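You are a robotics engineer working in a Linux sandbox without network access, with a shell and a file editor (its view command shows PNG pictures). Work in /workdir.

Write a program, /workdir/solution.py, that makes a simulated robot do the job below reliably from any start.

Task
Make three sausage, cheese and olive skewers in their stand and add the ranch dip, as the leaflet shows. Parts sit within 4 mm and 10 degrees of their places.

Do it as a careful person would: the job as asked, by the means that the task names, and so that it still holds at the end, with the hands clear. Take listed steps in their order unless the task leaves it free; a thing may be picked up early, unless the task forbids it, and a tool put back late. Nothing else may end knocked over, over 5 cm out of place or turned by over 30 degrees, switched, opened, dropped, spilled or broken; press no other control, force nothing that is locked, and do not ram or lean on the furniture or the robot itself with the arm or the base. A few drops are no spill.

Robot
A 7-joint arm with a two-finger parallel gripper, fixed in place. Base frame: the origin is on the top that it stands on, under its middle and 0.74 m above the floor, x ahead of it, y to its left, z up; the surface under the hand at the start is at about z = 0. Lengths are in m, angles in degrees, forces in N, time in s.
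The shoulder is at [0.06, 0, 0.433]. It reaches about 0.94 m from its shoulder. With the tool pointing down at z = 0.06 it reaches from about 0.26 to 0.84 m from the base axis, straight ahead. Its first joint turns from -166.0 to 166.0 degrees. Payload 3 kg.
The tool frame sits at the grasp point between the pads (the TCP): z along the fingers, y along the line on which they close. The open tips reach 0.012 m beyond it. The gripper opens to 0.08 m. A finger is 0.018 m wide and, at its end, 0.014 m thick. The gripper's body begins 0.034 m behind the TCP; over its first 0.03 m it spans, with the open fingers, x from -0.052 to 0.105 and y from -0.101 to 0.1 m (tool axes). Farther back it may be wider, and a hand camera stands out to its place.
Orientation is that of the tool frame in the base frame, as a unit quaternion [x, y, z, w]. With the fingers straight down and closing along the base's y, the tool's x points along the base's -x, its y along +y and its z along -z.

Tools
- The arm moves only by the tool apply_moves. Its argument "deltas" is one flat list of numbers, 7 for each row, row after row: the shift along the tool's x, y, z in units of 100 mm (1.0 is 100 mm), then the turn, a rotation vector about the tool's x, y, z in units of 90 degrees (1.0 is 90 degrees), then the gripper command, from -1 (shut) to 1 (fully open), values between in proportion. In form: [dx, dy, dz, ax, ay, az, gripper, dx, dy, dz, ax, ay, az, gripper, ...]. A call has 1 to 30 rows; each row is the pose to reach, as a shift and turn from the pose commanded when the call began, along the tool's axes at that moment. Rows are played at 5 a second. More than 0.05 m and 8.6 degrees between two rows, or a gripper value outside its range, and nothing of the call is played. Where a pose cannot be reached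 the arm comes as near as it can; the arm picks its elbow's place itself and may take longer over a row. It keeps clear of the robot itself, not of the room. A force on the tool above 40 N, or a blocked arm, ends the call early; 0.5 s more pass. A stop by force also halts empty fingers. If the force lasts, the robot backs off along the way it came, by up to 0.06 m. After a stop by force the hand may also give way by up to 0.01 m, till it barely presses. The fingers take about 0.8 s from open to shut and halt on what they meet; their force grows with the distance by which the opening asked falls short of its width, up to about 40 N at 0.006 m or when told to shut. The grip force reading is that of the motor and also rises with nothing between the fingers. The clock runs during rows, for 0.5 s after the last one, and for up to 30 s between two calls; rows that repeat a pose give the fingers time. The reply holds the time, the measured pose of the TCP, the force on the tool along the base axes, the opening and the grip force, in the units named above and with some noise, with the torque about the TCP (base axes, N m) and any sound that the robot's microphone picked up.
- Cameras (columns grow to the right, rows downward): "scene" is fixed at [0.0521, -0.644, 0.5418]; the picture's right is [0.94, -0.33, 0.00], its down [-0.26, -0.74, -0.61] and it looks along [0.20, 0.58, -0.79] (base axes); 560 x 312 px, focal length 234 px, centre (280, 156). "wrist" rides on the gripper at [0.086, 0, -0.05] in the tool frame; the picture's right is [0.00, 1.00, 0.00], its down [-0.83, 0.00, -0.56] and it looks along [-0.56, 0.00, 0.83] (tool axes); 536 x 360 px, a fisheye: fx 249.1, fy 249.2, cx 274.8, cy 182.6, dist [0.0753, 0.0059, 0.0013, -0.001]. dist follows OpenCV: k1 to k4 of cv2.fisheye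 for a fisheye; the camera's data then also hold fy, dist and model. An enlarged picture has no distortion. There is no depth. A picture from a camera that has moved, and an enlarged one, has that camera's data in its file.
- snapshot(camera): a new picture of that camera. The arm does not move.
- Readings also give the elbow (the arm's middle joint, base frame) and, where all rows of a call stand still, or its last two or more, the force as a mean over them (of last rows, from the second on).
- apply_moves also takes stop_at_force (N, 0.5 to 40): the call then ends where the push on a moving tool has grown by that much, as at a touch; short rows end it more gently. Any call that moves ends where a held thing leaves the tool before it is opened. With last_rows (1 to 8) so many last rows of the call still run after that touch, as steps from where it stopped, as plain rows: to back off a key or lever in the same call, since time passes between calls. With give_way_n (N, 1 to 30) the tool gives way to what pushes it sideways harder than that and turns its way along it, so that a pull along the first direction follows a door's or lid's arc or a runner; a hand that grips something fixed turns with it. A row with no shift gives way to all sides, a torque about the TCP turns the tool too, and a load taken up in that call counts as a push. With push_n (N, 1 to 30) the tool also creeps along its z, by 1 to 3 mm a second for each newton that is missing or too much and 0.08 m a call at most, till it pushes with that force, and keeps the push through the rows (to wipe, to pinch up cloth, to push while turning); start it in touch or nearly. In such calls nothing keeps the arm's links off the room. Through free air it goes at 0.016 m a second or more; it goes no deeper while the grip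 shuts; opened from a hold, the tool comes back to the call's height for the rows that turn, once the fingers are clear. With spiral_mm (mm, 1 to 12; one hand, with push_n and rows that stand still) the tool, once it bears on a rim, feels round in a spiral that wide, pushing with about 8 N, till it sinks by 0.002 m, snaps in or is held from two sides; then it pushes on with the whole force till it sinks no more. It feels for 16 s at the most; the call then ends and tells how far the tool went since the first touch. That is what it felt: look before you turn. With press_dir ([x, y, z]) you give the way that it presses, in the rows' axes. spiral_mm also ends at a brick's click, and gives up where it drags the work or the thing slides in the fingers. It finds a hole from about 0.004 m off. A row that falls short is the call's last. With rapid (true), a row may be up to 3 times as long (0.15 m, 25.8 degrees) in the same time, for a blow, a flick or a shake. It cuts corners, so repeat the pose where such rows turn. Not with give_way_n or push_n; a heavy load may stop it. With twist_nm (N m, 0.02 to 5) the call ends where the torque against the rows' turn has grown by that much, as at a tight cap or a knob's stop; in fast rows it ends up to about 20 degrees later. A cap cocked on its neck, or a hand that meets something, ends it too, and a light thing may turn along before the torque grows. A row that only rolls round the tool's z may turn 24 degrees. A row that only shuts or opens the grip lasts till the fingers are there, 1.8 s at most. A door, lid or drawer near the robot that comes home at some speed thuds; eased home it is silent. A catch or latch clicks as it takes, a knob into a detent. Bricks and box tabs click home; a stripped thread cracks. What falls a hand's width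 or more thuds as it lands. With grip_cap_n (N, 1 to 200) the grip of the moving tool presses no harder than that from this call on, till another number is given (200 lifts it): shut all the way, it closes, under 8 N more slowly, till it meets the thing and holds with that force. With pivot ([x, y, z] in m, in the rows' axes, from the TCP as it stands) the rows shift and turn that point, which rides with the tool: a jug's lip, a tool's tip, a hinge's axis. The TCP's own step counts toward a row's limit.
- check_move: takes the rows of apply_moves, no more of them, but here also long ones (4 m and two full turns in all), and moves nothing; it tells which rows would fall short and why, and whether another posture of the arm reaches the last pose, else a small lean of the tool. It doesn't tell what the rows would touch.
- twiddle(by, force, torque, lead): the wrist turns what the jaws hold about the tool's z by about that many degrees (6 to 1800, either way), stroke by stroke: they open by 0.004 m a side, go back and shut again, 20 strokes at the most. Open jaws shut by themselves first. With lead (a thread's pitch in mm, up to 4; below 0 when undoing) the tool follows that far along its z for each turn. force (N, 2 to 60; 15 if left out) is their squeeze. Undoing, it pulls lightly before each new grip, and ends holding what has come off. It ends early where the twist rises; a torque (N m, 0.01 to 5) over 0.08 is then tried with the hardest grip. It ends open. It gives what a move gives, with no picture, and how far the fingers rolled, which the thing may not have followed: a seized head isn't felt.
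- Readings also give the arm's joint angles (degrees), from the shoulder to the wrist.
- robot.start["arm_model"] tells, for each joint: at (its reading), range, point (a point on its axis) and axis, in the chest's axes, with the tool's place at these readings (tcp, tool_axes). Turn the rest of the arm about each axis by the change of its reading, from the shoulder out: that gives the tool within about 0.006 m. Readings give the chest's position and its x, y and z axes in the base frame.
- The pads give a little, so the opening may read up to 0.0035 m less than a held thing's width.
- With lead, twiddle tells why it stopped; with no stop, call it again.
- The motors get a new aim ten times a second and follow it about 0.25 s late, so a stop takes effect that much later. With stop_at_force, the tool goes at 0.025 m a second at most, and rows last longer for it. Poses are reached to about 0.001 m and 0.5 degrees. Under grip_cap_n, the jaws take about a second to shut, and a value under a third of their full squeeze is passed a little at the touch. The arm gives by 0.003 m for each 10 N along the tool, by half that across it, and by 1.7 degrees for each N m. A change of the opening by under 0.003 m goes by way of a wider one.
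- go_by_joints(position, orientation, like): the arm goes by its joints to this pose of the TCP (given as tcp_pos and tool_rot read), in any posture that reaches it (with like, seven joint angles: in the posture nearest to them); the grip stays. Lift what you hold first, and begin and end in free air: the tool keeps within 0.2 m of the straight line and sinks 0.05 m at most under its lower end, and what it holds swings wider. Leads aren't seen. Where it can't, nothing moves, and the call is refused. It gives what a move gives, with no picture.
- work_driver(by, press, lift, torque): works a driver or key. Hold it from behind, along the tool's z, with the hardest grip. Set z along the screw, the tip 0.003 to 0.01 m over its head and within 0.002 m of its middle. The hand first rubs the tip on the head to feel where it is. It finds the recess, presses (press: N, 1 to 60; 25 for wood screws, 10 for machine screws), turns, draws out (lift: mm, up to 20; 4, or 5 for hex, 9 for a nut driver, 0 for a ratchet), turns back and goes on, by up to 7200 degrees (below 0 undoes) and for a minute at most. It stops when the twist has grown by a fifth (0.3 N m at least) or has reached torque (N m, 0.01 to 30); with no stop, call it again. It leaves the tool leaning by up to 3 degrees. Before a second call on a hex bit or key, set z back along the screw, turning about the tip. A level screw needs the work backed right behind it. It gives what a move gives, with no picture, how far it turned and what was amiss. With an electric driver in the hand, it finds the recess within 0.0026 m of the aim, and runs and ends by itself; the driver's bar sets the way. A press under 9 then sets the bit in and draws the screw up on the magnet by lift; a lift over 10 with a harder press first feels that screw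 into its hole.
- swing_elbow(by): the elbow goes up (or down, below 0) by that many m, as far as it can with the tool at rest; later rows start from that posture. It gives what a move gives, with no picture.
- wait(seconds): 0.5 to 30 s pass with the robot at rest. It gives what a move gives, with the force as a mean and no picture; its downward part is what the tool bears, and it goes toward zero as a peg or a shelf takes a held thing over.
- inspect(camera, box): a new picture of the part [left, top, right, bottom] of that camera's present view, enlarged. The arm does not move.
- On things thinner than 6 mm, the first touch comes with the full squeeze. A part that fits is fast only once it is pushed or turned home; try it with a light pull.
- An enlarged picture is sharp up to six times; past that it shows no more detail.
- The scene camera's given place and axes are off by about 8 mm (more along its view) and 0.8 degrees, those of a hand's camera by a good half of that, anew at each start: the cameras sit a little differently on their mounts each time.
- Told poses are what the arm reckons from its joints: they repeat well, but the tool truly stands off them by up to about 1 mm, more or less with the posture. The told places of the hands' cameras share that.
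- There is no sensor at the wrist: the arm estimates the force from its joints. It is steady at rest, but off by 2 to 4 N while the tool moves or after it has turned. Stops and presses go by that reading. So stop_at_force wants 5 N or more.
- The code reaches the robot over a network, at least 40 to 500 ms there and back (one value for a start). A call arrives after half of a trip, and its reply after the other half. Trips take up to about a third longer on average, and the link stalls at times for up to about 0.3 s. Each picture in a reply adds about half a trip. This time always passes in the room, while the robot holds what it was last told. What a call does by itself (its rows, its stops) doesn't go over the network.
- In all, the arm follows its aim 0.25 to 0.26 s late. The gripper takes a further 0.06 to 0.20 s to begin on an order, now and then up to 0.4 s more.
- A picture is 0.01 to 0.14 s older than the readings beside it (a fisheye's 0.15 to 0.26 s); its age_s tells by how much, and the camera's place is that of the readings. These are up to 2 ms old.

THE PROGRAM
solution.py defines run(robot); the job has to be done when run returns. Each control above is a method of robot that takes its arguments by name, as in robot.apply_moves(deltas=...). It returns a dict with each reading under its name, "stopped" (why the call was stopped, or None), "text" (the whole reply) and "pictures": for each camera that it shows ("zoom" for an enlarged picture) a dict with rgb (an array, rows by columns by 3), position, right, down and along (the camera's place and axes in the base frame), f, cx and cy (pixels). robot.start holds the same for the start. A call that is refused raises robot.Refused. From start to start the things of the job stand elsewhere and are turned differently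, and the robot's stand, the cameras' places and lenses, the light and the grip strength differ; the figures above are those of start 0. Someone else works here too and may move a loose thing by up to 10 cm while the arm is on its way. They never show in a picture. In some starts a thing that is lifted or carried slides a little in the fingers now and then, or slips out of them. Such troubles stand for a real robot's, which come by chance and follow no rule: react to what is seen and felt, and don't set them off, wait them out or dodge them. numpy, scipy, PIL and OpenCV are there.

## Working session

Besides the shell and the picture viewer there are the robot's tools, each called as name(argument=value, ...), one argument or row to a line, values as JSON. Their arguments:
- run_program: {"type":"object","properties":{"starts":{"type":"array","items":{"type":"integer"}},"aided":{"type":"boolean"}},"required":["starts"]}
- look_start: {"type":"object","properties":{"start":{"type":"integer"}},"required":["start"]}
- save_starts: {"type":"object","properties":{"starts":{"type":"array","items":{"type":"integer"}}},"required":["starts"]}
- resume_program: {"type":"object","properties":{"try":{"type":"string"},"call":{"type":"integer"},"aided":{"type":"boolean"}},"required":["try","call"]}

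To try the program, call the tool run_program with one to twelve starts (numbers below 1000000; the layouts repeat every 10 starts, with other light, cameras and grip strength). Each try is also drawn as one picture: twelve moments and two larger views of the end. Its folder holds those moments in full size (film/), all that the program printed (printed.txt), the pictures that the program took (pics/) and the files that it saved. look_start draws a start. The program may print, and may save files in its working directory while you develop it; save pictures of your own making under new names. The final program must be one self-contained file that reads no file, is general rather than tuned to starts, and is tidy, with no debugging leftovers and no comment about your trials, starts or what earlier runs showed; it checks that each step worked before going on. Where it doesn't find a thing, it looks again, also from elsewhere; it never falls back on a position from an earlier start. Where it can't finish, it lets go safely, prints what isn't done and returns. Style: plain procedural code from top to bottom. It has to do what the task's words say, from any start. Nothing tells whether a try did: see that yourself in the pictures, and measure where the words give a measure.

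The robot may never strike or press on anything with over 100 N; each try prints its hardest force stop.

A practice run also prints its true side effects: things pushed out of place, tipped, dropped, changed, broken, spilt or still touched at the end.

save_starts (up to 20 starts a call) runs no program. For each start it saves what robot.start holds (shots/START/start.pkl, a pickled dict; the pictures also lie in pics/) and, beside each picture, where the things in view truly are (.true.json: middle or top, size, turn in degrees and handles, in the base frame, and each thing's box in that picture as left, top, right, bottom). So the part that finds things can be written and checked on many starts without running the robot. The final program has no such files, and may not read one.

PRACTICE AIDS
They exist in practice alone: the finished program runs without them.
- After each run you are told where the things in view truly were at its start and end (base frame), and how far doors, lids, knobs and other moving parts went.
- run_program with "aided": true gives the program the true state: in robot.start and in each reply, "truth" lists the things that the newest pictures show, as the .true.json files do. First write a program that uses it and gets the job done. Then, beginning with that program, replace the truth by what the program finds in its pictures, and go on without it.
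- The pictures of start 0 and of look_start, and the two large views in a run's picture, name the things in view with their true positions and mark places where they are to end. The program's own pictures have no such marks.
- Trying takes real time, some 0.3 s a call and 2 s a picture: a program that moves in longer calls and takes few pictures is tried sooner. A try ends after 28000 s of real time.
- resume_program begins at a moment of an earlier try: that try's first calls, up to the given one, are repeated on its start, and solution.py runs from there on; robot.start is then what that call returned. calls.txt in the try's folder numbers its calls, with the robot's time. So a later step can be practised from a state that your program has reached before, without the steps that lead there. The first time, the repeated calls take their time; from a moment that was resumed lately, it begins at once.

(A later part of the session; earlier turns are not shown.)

View /workdir/pics/scenes_a.png

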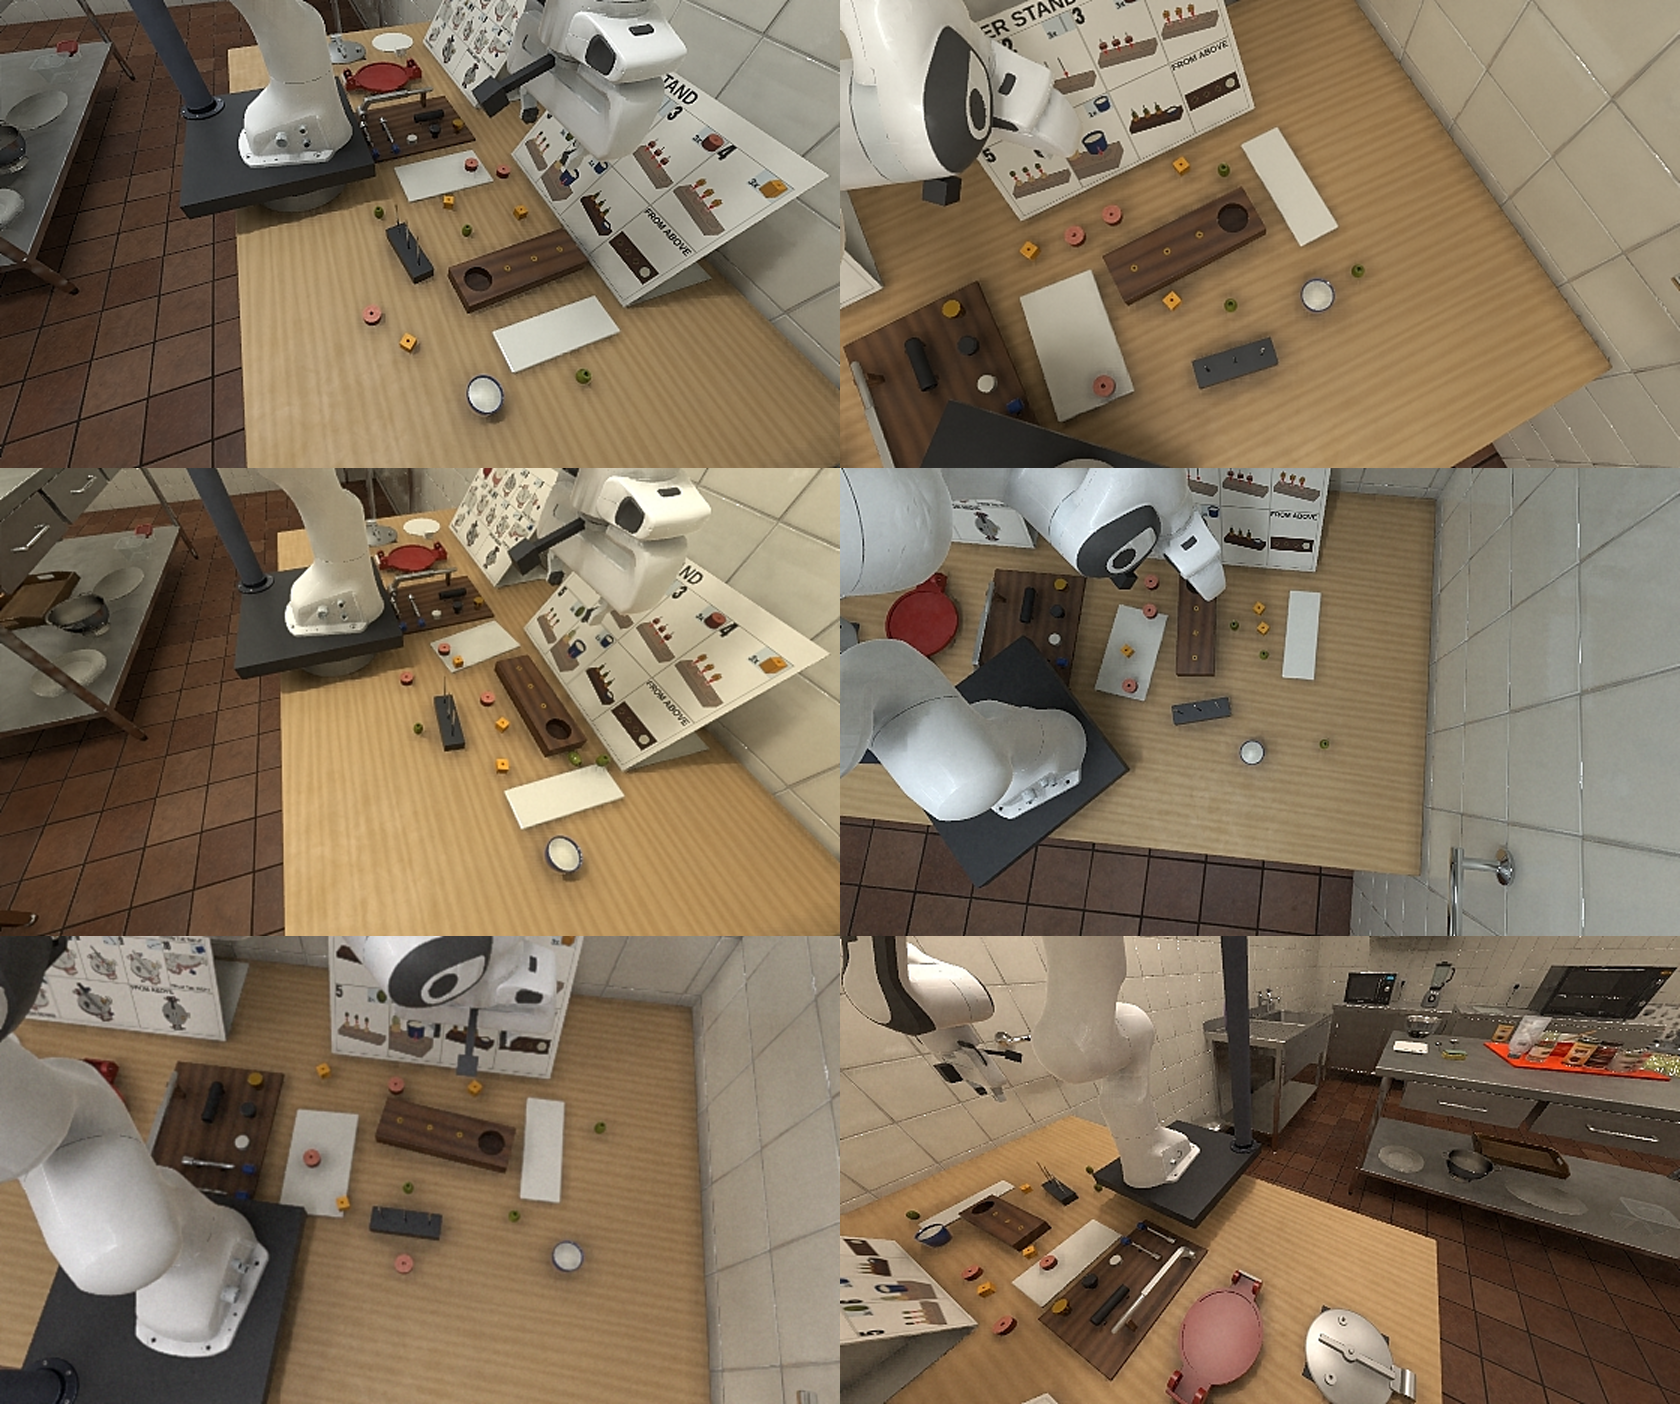

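View /workdir/pics/scenes_b.png

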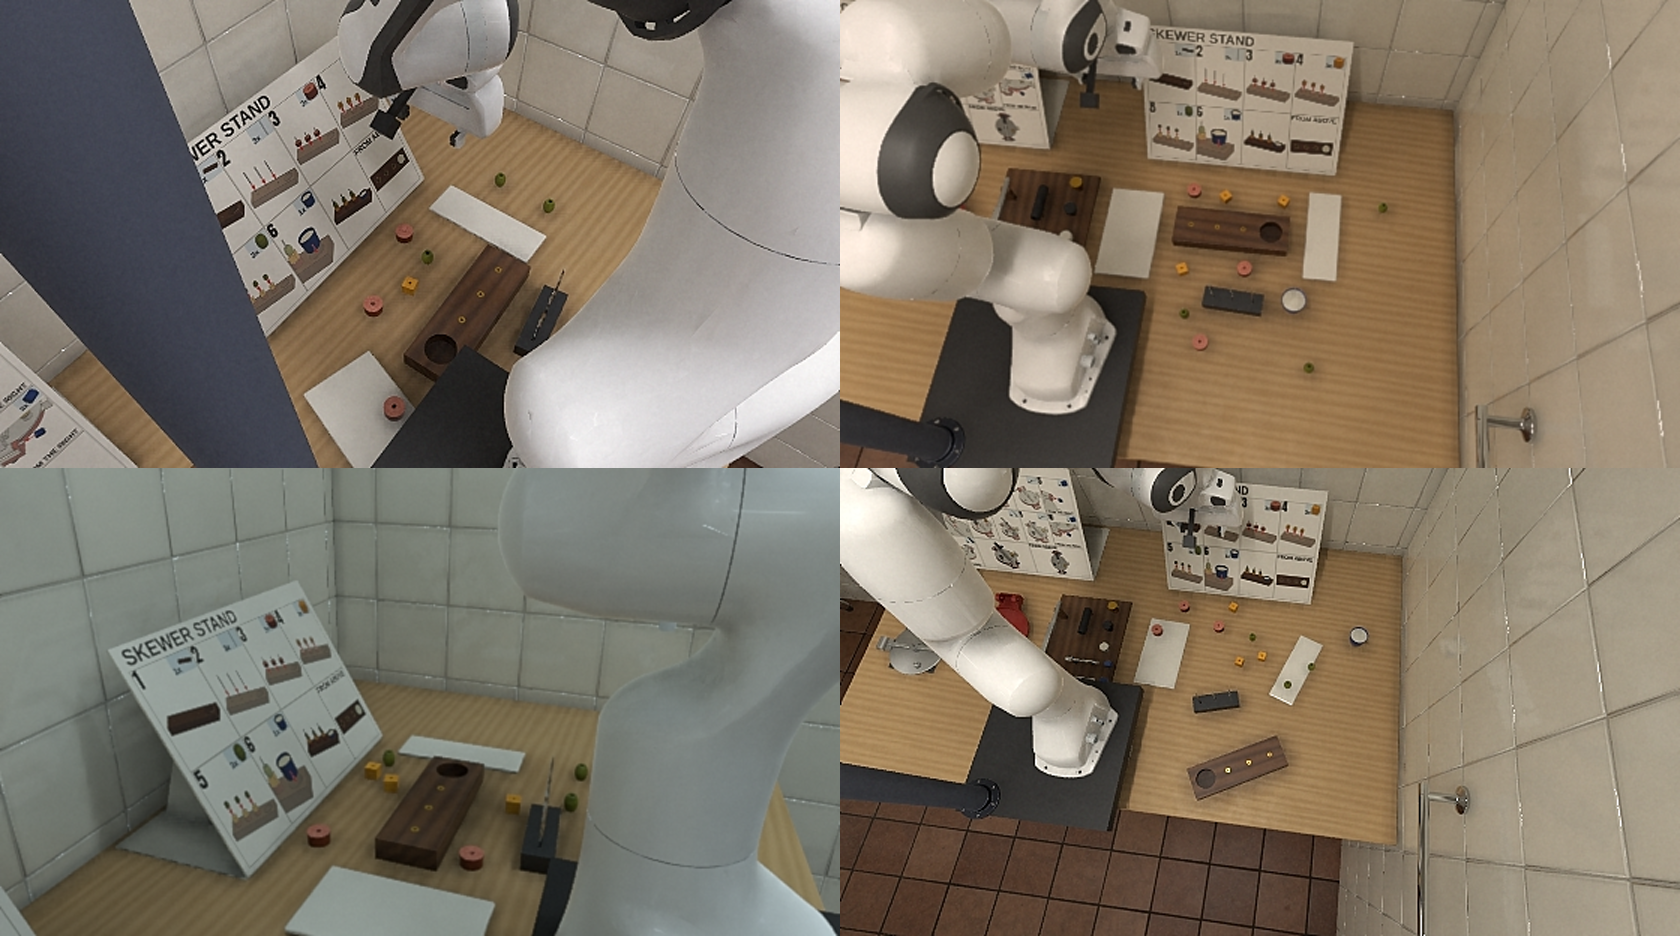

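```bash
cd /workdir; cat > solution.py <<'EOF'
import numpy as np
def run(robot):
    r=robot.inspect(camera='wrist',box=[150,180,300,270]); print(r['text']); print({k:(v if k!='rgb' else v.shape) for k,v in r['pictures']['zoom'].items()})
    r=robot.inspect(camera='wrist',box=[300,180,450,270])
    r=robot.inspect(camera='wrist',box=[150,260,300,350])
    r=robot.inspect(camera='wrist',box=[300,260,450,350])
    r=robot.inspect(camera='scene',box=[340,40,560,210]);print({k:(v if k!='rgb' else v.shape) for k,v in r['pictures']['zoom'].items()})
    r=robot.inspect(camera='scene',box=[240,130,310,195]);print({k:(v if k!='rgb' else v.shape) for k,v in r['pictures']['zoom'].items()})
    r=robot.inspect(camera='wrist',box=[320,50,420,100]);print({k:(v if k!='rgb' else v.shape) for k,v in r['pictures']['zoom'].items()})
    r=robot.inspect(camera='wrist',box=[200,10,300,190]);print({k:(v if k!='rgb' else v.shape) for k,v in r['pictures']['zoom'].items()})
    r=robot.apply_moves(deltas=[0,0,-0.2,0,0,0,1]); print(r['text']); print(r.keys(), r['pictures'].keys())
    print(dir(robot))
EOF
```

```text
(no output)
```

run_program(
  starts=[0],
)

```text
start 0: the program ran to its end; ended at 3 s after 9 calls; force stops 0; side effects: none; picture: runs/003_start0/film.png
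truly, at the start (base frame, m): skewer stand middle [0.335, -0.388, 0.015], turned -177.0 degrees; sausage slice middle [0.065, -0.387, 0.008], turned 5.0 degrees; cheese cube middle [0.41, -0.269, 0.01], turned -85.0 degrees; green olive middle [0.335, -0.586, 0.012], turned 163.0 degrees; steel pick middle [0.155, -0.249, 0.058], turned -82.0 degrees; sausage slice middle [0.373, -0.107, 0.015], turned 78.0 degrees; cheese cube middle [0.106, -0.452, 0.01], turned 40.0 degrees; green olive middle [0.135, -0.175, 0.012], turned -4.0 degrees; steel pick middle [0.16, -0.289, 0.058], turned -82.0 degrees; sausage slice middle [0.436, -0.144, 0.008], turned -41.0 degrees; cheese cube middle [0.281, -0.194, 0.01], turned -26.0 degrees; green olive middle [0.286, -0.277, 0.012], turned 100.0 degrees; steel pick middle [0.166, -0.328, 0.058], turned -82.0 degrees; ranch pot middle [0.18, -0.564, 0.02], turned 29.0 degrees; narrow tasting plate middle [0.34, -0.512, 0.004], turned -90.0 degrees; skewer leaflet middle [0.576, -0.305, 0.133], turned -92.0 degrees
truly, at the end (base frame, m): skewer stand middle [0.335, -0.388, 0.015], turned -177.0 degrees; sausage slice middle [0.065, -0.387, 0.008], turned 5.0 degrees; cheese cube middle [0.41, -0.269, 0.01], turned -85.0 degrees; green olive middle [0.335, -0.586, 0.012], turned 163.0 degrees; steel pick middle [0.155, -0.249, 0.058], turned -82.0 degrees; sausage slice middle [0.373, -0.107, 0.015], turned 78.0 degrees; cheese cube middle [0.106, -0.452, 0.01], turned 40.0 degrees; green olive middle [0.135, -0.175, 0.012], turned -4.0 degrees; steel pick middle [0.16, -0.289, 0.058], turned -82.0 degrees; sausage slice middle [0.436, -0.144, 0.008], turned -41.0 degrees; cheese cube middle [0.281, -0.194, 0.01],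 turned -26.0 degrees; green olive middle [0.286, -0.277, 0.012], turned 100.0 degrees; steel pick middle [0.166, -0.328, 0.058], turned -82.0 degrees; ranch pot middle [0.18, -0.564, 0.02], turned 29.0 degrees; skewer leaflet middle [0.576, -0.305, 0.133], turned -92.0 degrees; narrow tasting plate middle [0.34, -0.512, 0.004], turned -90.0 degrees
3.26 times; it has an f, cx and cy of its own
{'position': array([ 0.2351, -0.363 ,  0.3391]), 'right': array([-1.5e-03,  1.0e+00,  3.0e-04]), 'down': array([0.827 , 0.001 , 0.5623]), 'along': array([ 0.5623,  0.0011, -0.827 ]), 'f': 813.0, 'cx': 450.6, 'cy': 114.5, 'age_s': 0.176, 'rgb': (536, 536, 3)}
{'position': array([ 0.0521, -0.644 ,  0.5418]), 'right': array([ 0.9436, -0.331 ,  0.    ]), 'down': array([-0.2612, -0.7445, -0.6144]), 'along': array([ 0.2034,  0.5797, -0.789 ]), 'f': 428.6, 'cx': 46.1, 'cy': 212.9, 'age_s': 0.083, 'rgb': (312, 560, 3)}
{'position': array([ 0.0521, -0.644 ,  0.5418]), 'right': array([ 0.9436, -0.331 ,  0.    ]), 'down': array([-0.2612, -0.7445, -0.6144]), 'along': array([ 0.2034,  0.5797, -0.789 ]), 'f': 1121.0, 'cx': 304.0, 'cy': 124.8, 'age_s': 0.113, 'rgb': (312, 560, 3)}
{'position': array([ 0.2352, -0.363 ,  0.3391]), 'right': array([-1.2e-03,  1.0e+00,  4.0e-04]), 'down': array([8.269e-01, 7.000e-04, 5.625e-01]), 'along': array([ 0.5625,  0.001 , -0.8269]), 'f': 1057.9, 'cx': -199.4, 'cy': 785.4, 'age_s': 0.164, 'rgb': (536, 536, 3)}
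{'position': array([ 0.2351, -0.363 ,  0.3391]), 'right': array([-1.1e-03,  1.0e+00,  4.0e-04]), 'down': array([8.269e-01, 7.000e-04, 5.625e-01]), 'along': array([ 0.5625,  0.001 , -0.8269]), 'f': 636.0, 'cx': 342.9, 'cy': 516.4, 'age_s': 0.17, 'rgb': (536, 536, 3)}
clock: 2.6
tcp_pos: [0.3216, -0.3631, 0.3103]
tool_rot: [-0.001, 1.0, 0.0, 0.0]
force: [0.9, 0.2, 0.0]
moment: [-0.14, 0.16, -0.12]
finger_gap: 0.08
grip_force: 0.2
joint angles: [-53.1, -6.3, -1.1, 145.9, -0.2, 40.4, -54.2]
elbow: [0.0871, -0.039, 0.7561]
joints allow a turn about the tool's z of: [170.0, -150.0]
chest position: [0.0001, -0.0, 0.433]
chest axes: [[1.0, 0.0, 0.0], [0.0, 1.0, 0.0], [0.0, 0.0, 1.0]]
dict_keys(['stopped', 'text', 'clock', 'tcp_pos', 'tool_rot', 'force', 'moment', 'finger_gap', 'grip_force', 'joint angles', 'elbow', "joints allow a turn about the tool's z of", 'chest position', 'chest axes', 'pictures']) dict_keys([])
['Refused', '__class__', '__delattr__', '__dict__', '__dir__', '__doc__', '__eq__', '__firstlineno__', '__format__', '__ge__', '__getattr__', '__getattribute__', '__getstate__', '__gt__', '__hash__', '__init__', '__init_subclass__', '__le__', '__lt__', '__module__', '__ne__', '__new__', '__reduce__', '__reduce_ex__', '__repr__', '__setattr__', '__sizeof__', '__static_attributes__', '__str__', '__subclasshook__', '__weakref__', '_answer', '_n', 'start']
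```

```bash
cd /workdir; ls runs/003_start0 runs/003_start0/pics; cat runs/003_start0/calls.txt; python3 -c "
import cv2,glob,numpy as np
f=sorted(glob.glob('runs/003_start0/pics/*zoom*.png'))
print(f)
im=[cv2.imread(x) for x in f]
a=np.vstack([np.hstack(im[0:2]),np.hstack(im[2:4])])
cv2.imwrite('pics/leaf.png',cv2.rotate(a,cv2.ROTATE_180))
cv2.imwrite('pics/z2.png',np.vstack([cv2.resize(np.hstack(im[4:6]),(1072*3//2,450)),cv2.resize(np.hstack(im[6:8]),None,fx=1.5,fy=1.5)]))
"
```

```text
runs/003_start0:
calls.txt
film
film.png
pics
printed.txt
solution.py

runs/003_start0/pics:
000_scene.json
000_scene.png
000_wrist.json
000_wrist.png
001_zoom.json
001_zoom.png
002_zoom.json
002_zoom.png
003_zoom.json
003_zoom.png
004_zoom.json
004_zoom.png
005_zoom.json
005_zoom.png
006_zoom.json
006_zoom.png
007_zoom.json
007_zoom.png
008_zoom.json
008_zoom.png
1 0.1 s inspect
2 0.3 s inspect
3 0.6 s inspect
4 0.8 s inspect
5 1.0 s inspect
6 1.2 s inspect
7 1.5 s inspect
8 1.7 s inspect
9 2.6 s apply_moves
['runs/003_start0/pics/001_zoom.png', 'runs/003_start0/pics/002_zoom.png', 'runs/003_start0/pics/003_zoom.png', 'runs/003_start0/pics/004_zoom.png', 'runs/003_start0/pics/005_zoom.png', 'runs/003_start0/pics/006_zoom.png', 'runs/003_start0/pics/007_zoom.png', 'runs/003_start0/pics/008_zoom.png']
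```

View /workdir/pics/leaf.png

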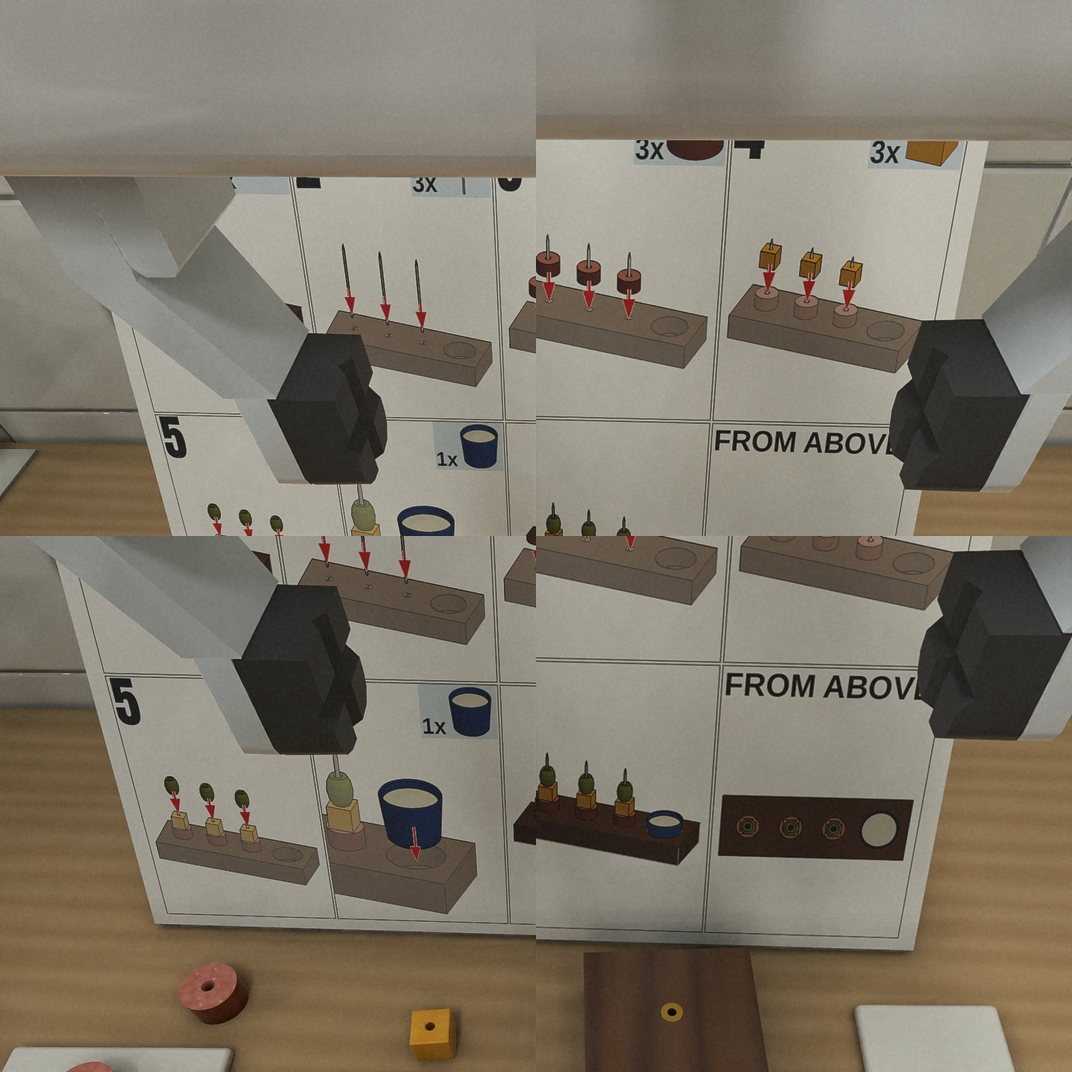

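View /workdir/pics/z2.png

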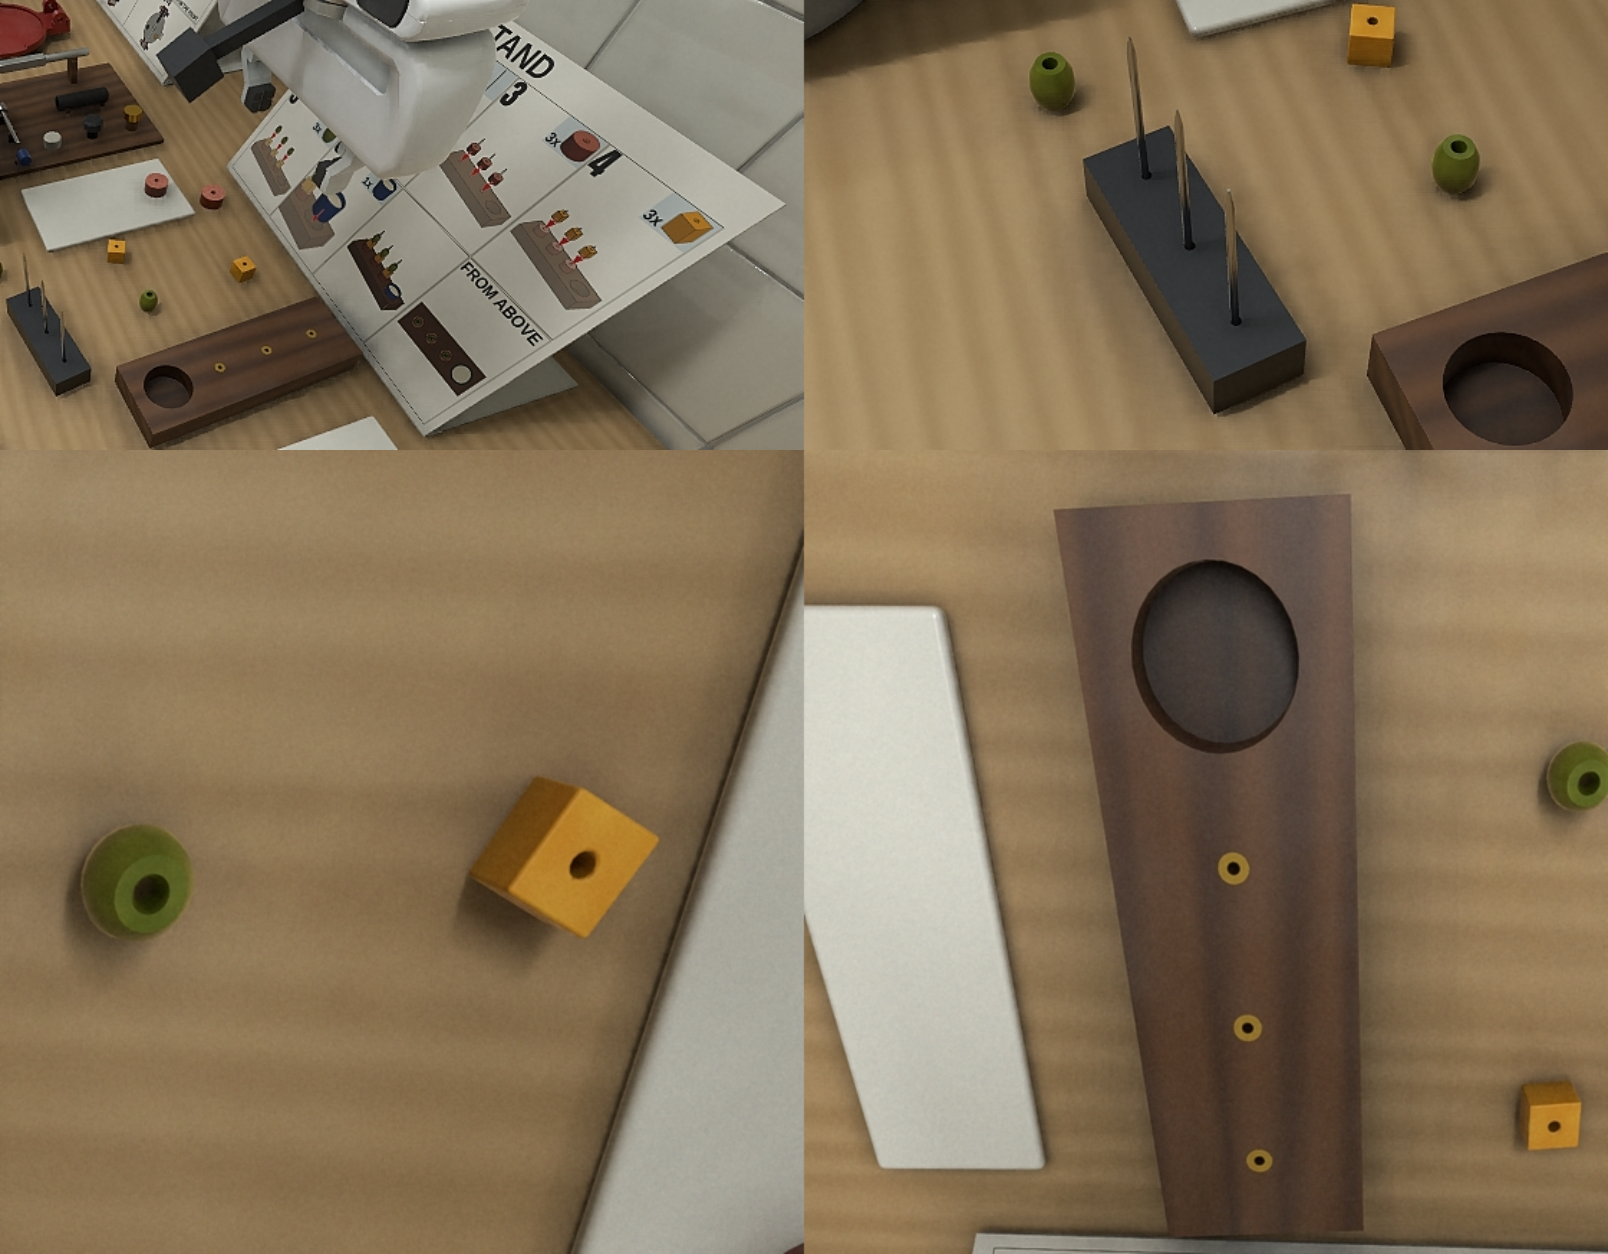

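View /workdir/runs/003_start0/film.png

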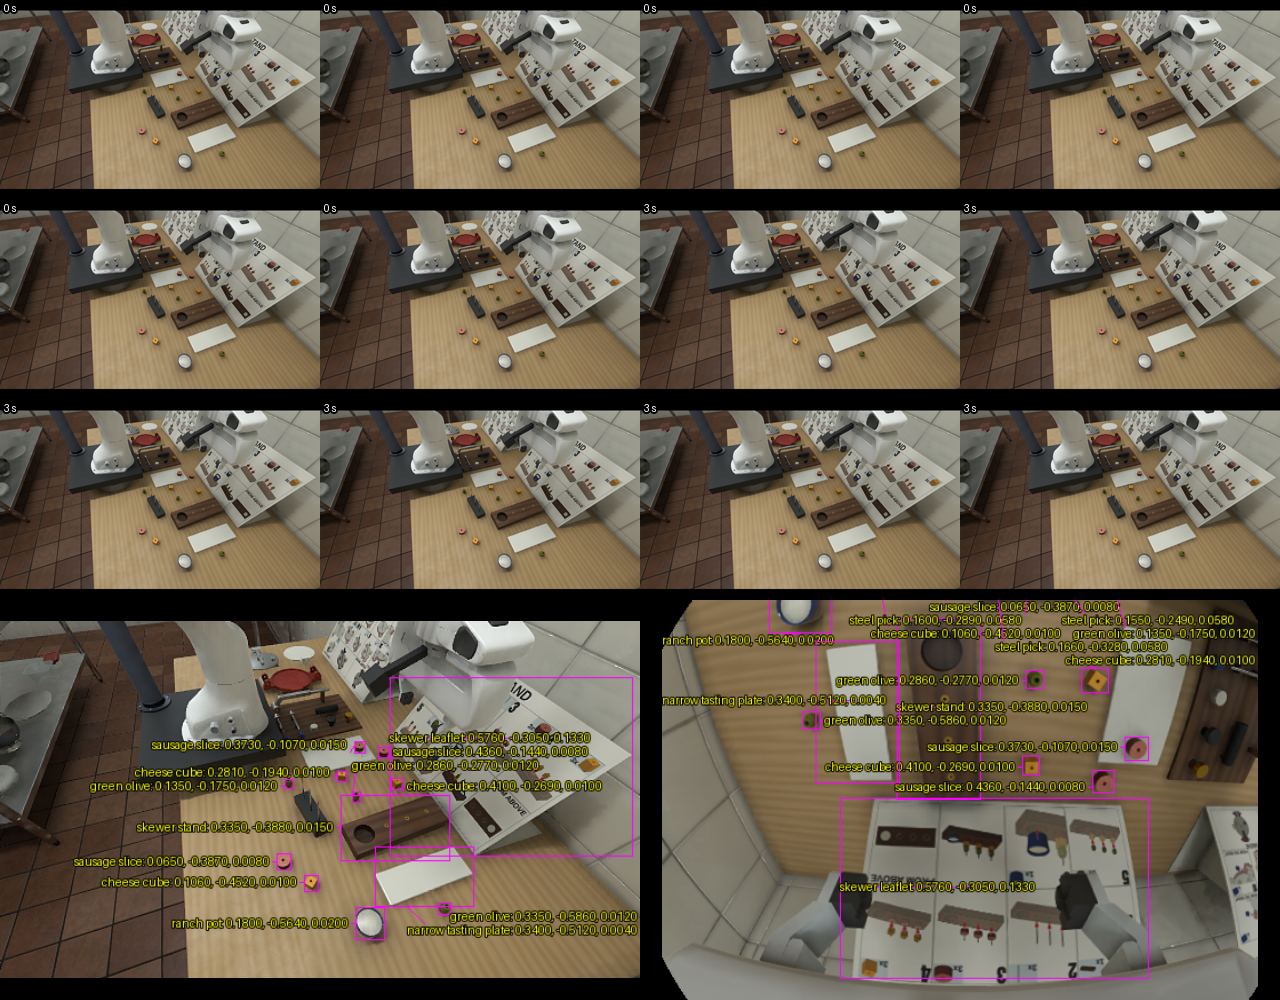

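```bash
cd /workdir; python3 -c "
import json,pickle,numpy as np,cv2
for s in range(20):
    d={}
    for c in ['scene','wrist']:
        for t in json.load(open(f'shots/{s}/pics/000_{c}.true.json'))['things']:
            d[(t['name'],tuple(t['centre']))]=t
    st=pickle.load(open(f'shots/{s}/start.pkl','rb'))
    w=st['pictures']['wrist']
    print('START',s,st['tcp_pos'],st['joint angles'],st['pictures']['scene']['position'],st['pictures']['scene']['f'],np.round(w['position']-st['tcp_pos'],4),w['along'],[(k[0][-5:],k[1],d[k]['tilt']) for k in d if 'stand' in k[0] or d[k]['tilt']>2])
ims=[cv2.imread(f'shots/{s}/pics/000_wrist.png') for s in range(20)]
ims=[cv2.resize(i,(402,270),interpolation=cv2.INTER_AREA) for i in ims]
cv2.imwrite('pics/wr.png',np.vstack([np.hstack(ims[i:i+4]) for i in range(0,20,4)]))
"
```

```text
START 0 [0.3218, -0.3631, 0.2902] [-53.3, -3.7, -0.9, 146.5, -0.1, 37.1, -54.2] [ 0.0521 -0.644   0.5418] 233.5 [-0.0865  0.0002  0.0489] [ 0.5625  0.0012 -0.8269] [('stand', (0.335, -0.388, 0.015), 0)]
START 1 [0.4405, 0.1783, 0.3161] [23.2, -11.5, 1.9, 150.5, 0.6, 40.9, 24.7] [ 0.2182 -0.183   0.9686] 428.6 [-0.0865 -0.0007  0.0491] [ 0.5625  0.0011 -0.8268] [('stand', (0.456, 0.004, 0.015), 0)]
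START 2 [0.3451, -0.341, 0.2975] [-48.7, -5.1, -1.5, 146.9, -0.2, 38.3, -50.0] [ 0.0516 -0.6438  0.5417] 209.8 [-0.086  -0.0008  0.0493] [ 0.5623  0.0014 -0.8269] [('stand', (0.387, -0.317, 0.015), 0), ('olive', (0.393, -0.459, 0.01), 97)]
START 3 [0.4612, 0.0427, 0.2889] [3.8, -10.5, 2.3, 154.7, 0.6, 35.8, 5.5] [ 0.3442 -0.32    0.9983] 310.1 [-0.0859  0.0002  0.0493] [ 0.5639  0.0014 -0.8258] [('stand', (0.441, 0.045, 0.015), 0)]
START 4 [0.3581, -0.3533, 0.3054] [-49.7, -3.3, -0.2, 143.3, 0.0, 40.0, -49.9] [-0.0935 -0.3466  0.9487] 380.2 [-0.0858 -0.0009  0.0491] [ 5.635e-01 -6.000e-04 -8.262e-01] [('stand', (0.338, -0.334, 0.015), 0)]
START 5 [0.1637, -0.3807, 0.2913] [-74.3, -12.3, -0.5, 156.1, -0.1, 36.2, -74.7] [0.3923 0.4961 0.5428] 167.3 [-0.0851 -0.0001  0.0489] [ 0.5626 -0.0019 -0.8267] [('stand', (0.329, -0.29, 0.015), 0)]
START 6 [0.321, 0.4027, 0.2652] [56.4, 4.4, 0.6, 141.1, -0.1, 34.5, 57.1] [-0.2023  0.0326  0.8457] 410.7 [-0.0858 -0.0006  0.0492] [ 0.5626 -0.0009 -0.8267] [('stand', (0.237, 0.26, 0.015), 0)]
START 7 [0.4521, -0.0528, 0.3326] [-7.6, -17.8, -0.1, 154.0, 0.0, 43.8, -7.7] [-0.2225 -0.4003  1.2537] 428.6 [-0.0872  0.0002  0.0489] [ 0.563  -0.0014 -0.8264] [('stand', (0.325, -0.27, 0.015), 0)]
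START 8 [0.0643, -0.3793, 0.3003] [-88.7, -16.3, -0.7, 158.4, -0.3, 37.9, -89.1] [0.1074 0.4127 0.4685] 428.6 [-0.087   0.0003  0.0492] [ 5.621e-01 -2.000e-04 -8.270e-01] [('stand', (0.325, -0.32, 0.015), 0)]
START 9 [0.5058, -0.2403, 0.248] [-31.4, 10.2, 2.9, 136.2, -0.9, 33.6, -27.7] [-0.1508 -0.4703  1.0241] 269.8 [-0.087  -0.0002  0.0495] [ 0.5619  0.0009 -0.8273] [('stand', (-0.009, -0.389, 0.015), 0)]
START 10 [-0.0108, -0.4583, 0.3234] [-98.7, -5.2, -0.1, 142.2, 0.0, 43.0, -98.8] [ 0.0565 -0.6627  0.9481] 383.8 [-0.0868  0.0003  0.0491] [ 0.5623 -0.     -0.827 ] [('stand', (0.335, -0.388, 0.015), 0)]
START 11 [0.4065, -0.2993, 0.3446] [-40.8, -8.4, 0.0, 142.2, 0.0, 46.2, -40.9] [ 0.058  -0.6477  0.7037] 224.9 [-0.0863  0.001   0.0491] [ 0.5626 -0.0009 -0.8267] [('stand', (0.456, 0.004, 0.015), 0)]
START 12 [0.3879, -0.3368, 0.339] [-45.4, -5.8, -0.4, 140.2, -0.1, 45.6, -45.8] [ 0.0638 -0.4832  1.0067] 428.6 [-0.0862 -0.0008  0.049 ] [ 0.5621 -0.0016 -0.827 ] [('stand', (0.387, -0.317, 0.015), 0), ('olive', (0.393, -0.459, 0.01), 97)]
START 13 [0.4213, 0.2409, 0.2522] [33.1, -0.2, 0.6, 150.0, 0.0, 30.2, 33.7] [ 0.3366 -0.2196  1.0146] 302.3 [-0.0869  0.0006  0.0491] [ 5.623e-01  2.000e-04 -8.270e-01] [('stand', (0.441, 0.045, 0.015), 0)]
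START 14 [0.5064, -0.1028, 0.3166] [32.1, -7.5, -45.4, 143.5, -8.0, 42.0, -7.1] [ 0.0261 -0.4823  0.9827] 299.0 [-0.0859  0.0005  0.0491] [ 5.629e-01  4.000e-04 -8.266e-01] [('stand', (0.338, -0.334, 0.015), 0), (' grip', (0.347, 0.099, 0.019), 90)]
START 15 [0.2039, -0.4121, 0.2519] [-70.3, 0.1, -0.5, 149.5, 0.0, 30.4, -70.8] [0.3994 0.4903 0.5462] 245.8 [-0.0872 -0.0002  0.0494] [ 5.624e-01 -1.000e-04 -8.268e-01] [('stand', (0.329, -0.29, 0.015), 0)]
START 16 [0.2731, 0.4, 0.3504] [58.8, -9.7, 3.1, 142.6, 0.8, 47.1, 61.5] [0.3755 0.0155 0.9585] 384.3 [-0.086  -0.0007  0.049 ] [ 0.5613 -0.     -0.8277] [('stand', (0.237, 0.26, 0.015), 0)]
START 17 [0.1865, -0.5081, 0.2904] [-75.7, 7.6, -0.3, 131.8, 0.1, 40.6, -76.2] [0.3967 0.4911 0.5457] 253.7 [-0.0869  0.0001  0.0491] [ 0.5617  0.0014 -0.8274] [('stand', (0.325, -0.27, 0.015), 0)]
START 18 [0.302, -0.4577, 0.2522] [-61.2, 11.3, -0.9, 133.8, 0.3, 35.1, -62.4] [0.3947 0.6433 0.5439] 230.5 [-0.0868 -0.0001  0.0493] [ 0.5628  0.0023 -0.8265] [('stand', (0.325, -0.32, 0.015), 0)]
START 19 [0.0086, -0.5319, 0.3418] [-95.3, 4.0, -0.3, 127.6, 0.0, 48.3, -95.6] [0.1064 0.4338 0.531 ] 428.6 [-0.0855  0.0001  0.0495] [ 5.636e-01  2.000e-04 -8.261e-01] [('stand', (-0.009, -0.389, 0.015), 0)]
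```

View /workdir/pics/wr.png

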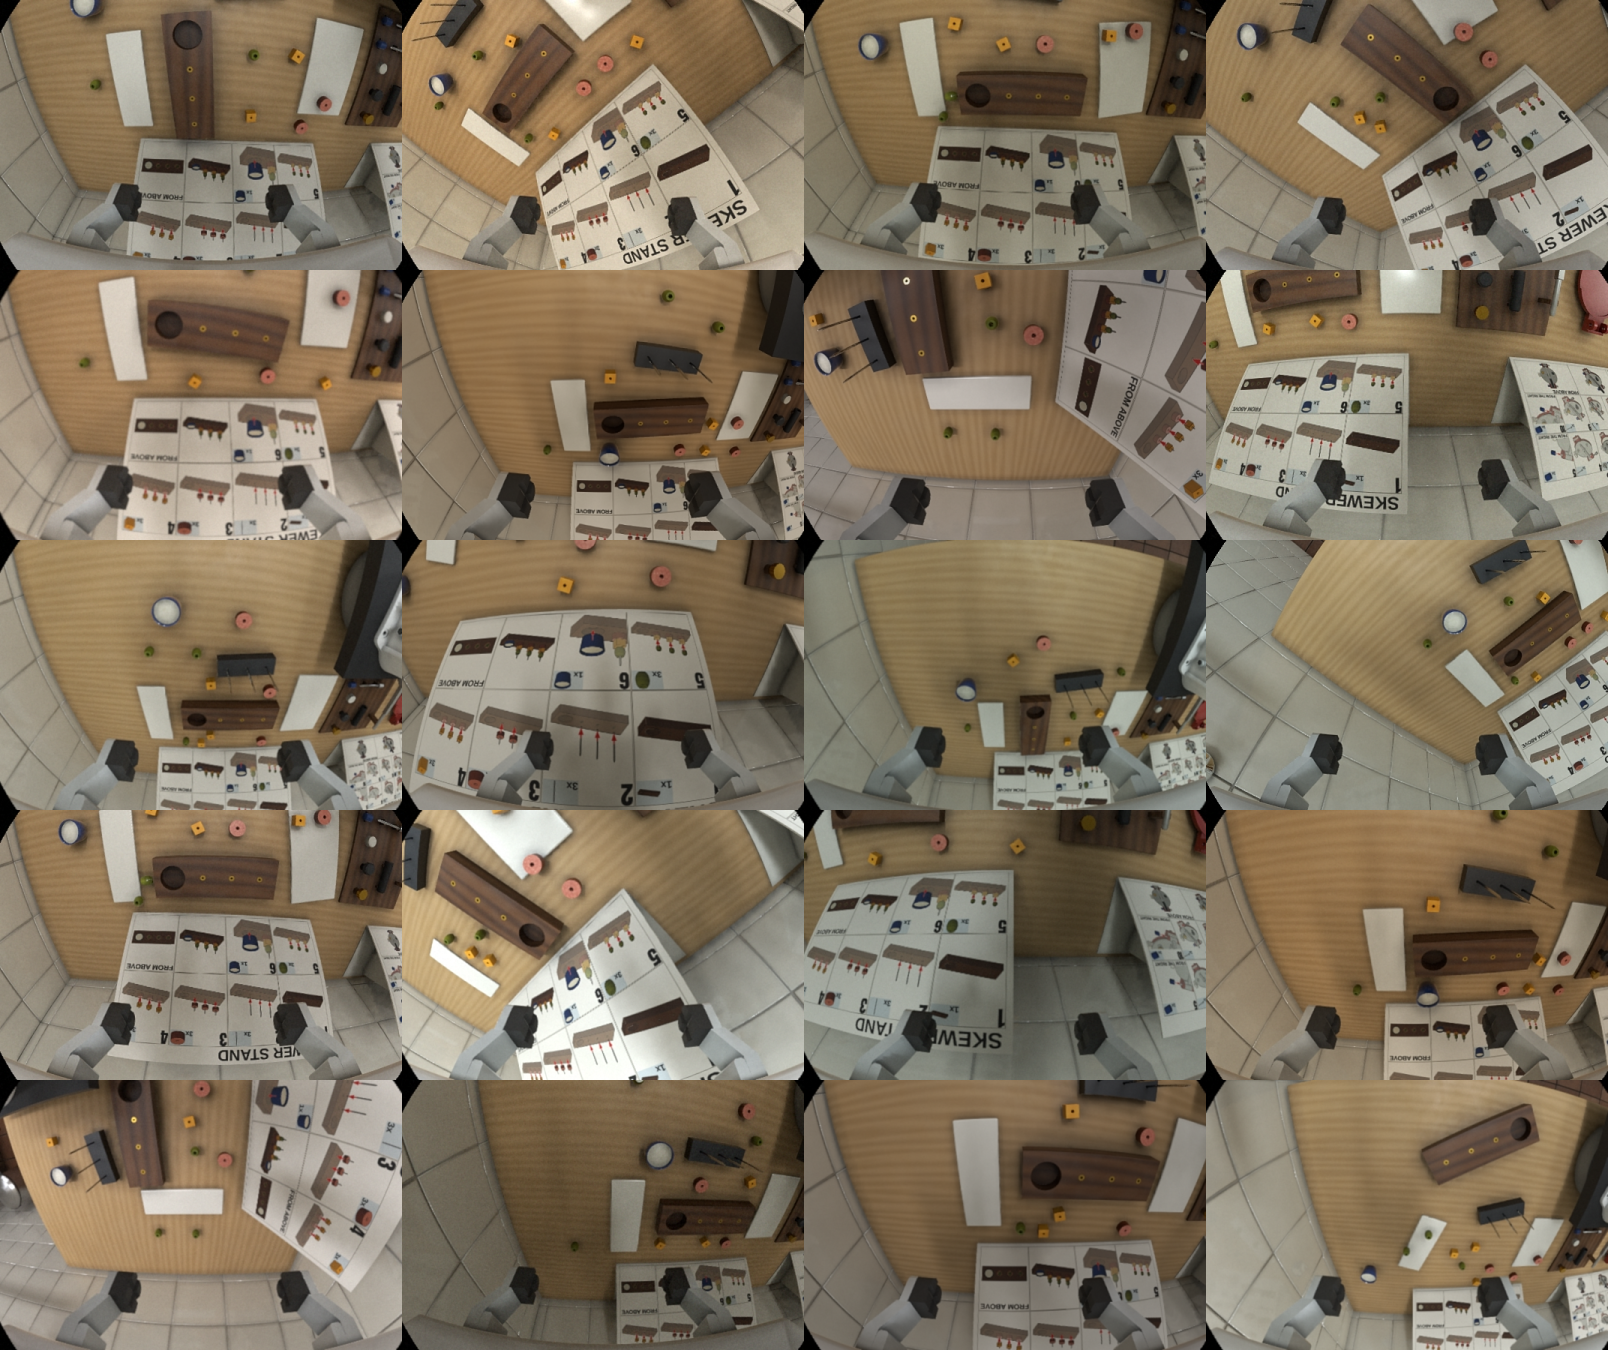

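```bash
cd /workdir; mkdir -p dev; cat > dev/lib0.py <<'EOF'
import numpy as np, cv2, pickle
from scipy.spatial.transform import Rotation as Rot
class S: pass
def note(r):
    if 'tcp_pos' in r:
        S.r=r; S.p=np.array(r['tcp_pos'],float); S.R=Rot.from_quat(r['tool_rot']).as_matrix()
    return r
def init(robot):
    S.robot=robot; note(robot.start); S.g=1.0
def down(yaw,tilt=0,roll=0):
    return Rot.from_euler('z',yaw,degrees=True).as_matrix()@np.diag([-1.,1,-1])@Rot.from_euler('YX',[tilt,roll],degrees=True).as_matrix()
def rows(p,R,g,step=0.04,ang=8,hold=0):
    d=S.R.T@(np.array(p)-S.p); w=Rot.from_matrix(S.R.T@R).as_rotvec(degrees=True)
    n=int(max(1,np.ceil(np.linalg.norm(d)/step),np.ceil(np.linalg.norm(w)/ang)))
    out=[list(d*10*k/n)+list(w/90*k/n)+[g] for k in range(1,n+1)]
    return out+[out[-1]]*hold
def move(p,R=None,gap=None,step=0.04,hold=1,**kw):
    if R is None: R=S.R
    if gap is not None: S.g=gap/0.04-1
    while True:
        o=rows(p,R,S.g,step,hold=hold)
        r=note(S.robot.apply_moves(deltas=[float(x) for q in o[:30] for x in q],**kw))
        if r['stopped']: print('stopped',r['stopped'])
        if len(o)<=30 or r['stopped']: return r
def proj(c,P):
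    d=np.atleast_2d(P)-c['position']; x,y,z=d@c['right'],d@c['down'],d@c['along']
    if 'dist' in c:
        r=np.hypot(x,y)+1e-12; t=np.arctan2(r,z); k=c['dist']; td=t*(1+k[0]*t**2+k[1]*t**4+k[2]*t**6+k[3]*t**8)
        return np.c_[c['cx']+c['f']*td*x/r,c['cy']+c['fy']*td*y/r]
    return np.c_[c['cx']+c['f']*x/z,c['cy']+c['f']*y/z]
def wcam():
    c=dict(S.robot.start['pictures']['wrist']); R0=Rot.from_quat(S.robot.start['tool_rot']).as_matrix(); p0=np.array(S.robot.start['tcp_pos'])
    c['position']=S.p+S.R@R0.T@(c['position']-p0)
    for k in ['right','down','along']: c[k]=S.R@R0.T@c[k]
    return c
def zoom(P,half,cam='wrist'):
    c=wcam() if cam=='wrist' else S.robot.start['pictures']['scene']
    u,v=proj(c,np.array(P,float))[0]
    H,W=c['rgb'].shape[:2]
    box=[max(0,u-half),max(0,v-half),min(W,u+half),min(H,v+half)]
    r=S.robot.inspect(camera=cam,box=[int(round(b)) for b in box]); return r['pictures']['zoom']
def snap(cam='wrist'):
    return S.robot.snapshot(camera=cam)['pictures'][cam]
EOF
cat > dev/e1.py <<'EOF'
def run(robot):
    init(robot)
    c=robot.start['pictures']['scene']
    P=np.array([0.36,-0.12,0.30])
    move([0.25,-0.3,0.33]); move(P)
    v=P-c['position']; v/=np.linalg.norm(v); print(v)
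    z=np.array([0,0,-1.]); z=z-v*(z@v); z/=np.linalg.norm(z)
    y=-v; R=np.c_[np.cross(y,z),y,z]
    r=move(P,R); print(r['text'])
    zoom(P-0.06*z,90,'scene'); zoom(P-0.02*z,45,'scene')
    R2=R@Rot.from_euler('z',-90,degrees=True).as_matrix()
    r=move(P,R2); print(r['text'])
    zoom(P-0.06*z,90,'scene'); zoom(P-0.02*z,45,'scene')
    r=move(P,R2,gap=0.02,hold=5); print(r['text'])
    zoom(P-0.02*z,45,'scene'); zoom(P,70)
    r=move(P,R2,gap=0.0,hold=5); print(r['text'])
    zoom(P-0.02*z,45,'scene'); zoom(P,70)
    move([0.3,-0.3,0.3],down(-180+360*0+0.1) if False else down(-90),gap=0.08)
    move([0.174,-0.298,0.2],down(0))
    move([0.174,-0.298,0.135],down(0))
    snap(); zoom([0.174,-0.298,0.11],30); zoom([0.174,-0.298,0.025],30)
    move([0.174,-0.298,0.2],down(0))
    move([0.325,-0.28,0.2],down(0))
    move([0.365,-0.28,0.08],down(0))
    snap(); zoom([0.325,-0.28,0.03],30)
    print(S.r['text'])
EOF
cat dev/lib0.py dev/e1.py > solution.py
```

```text
(no output)
```

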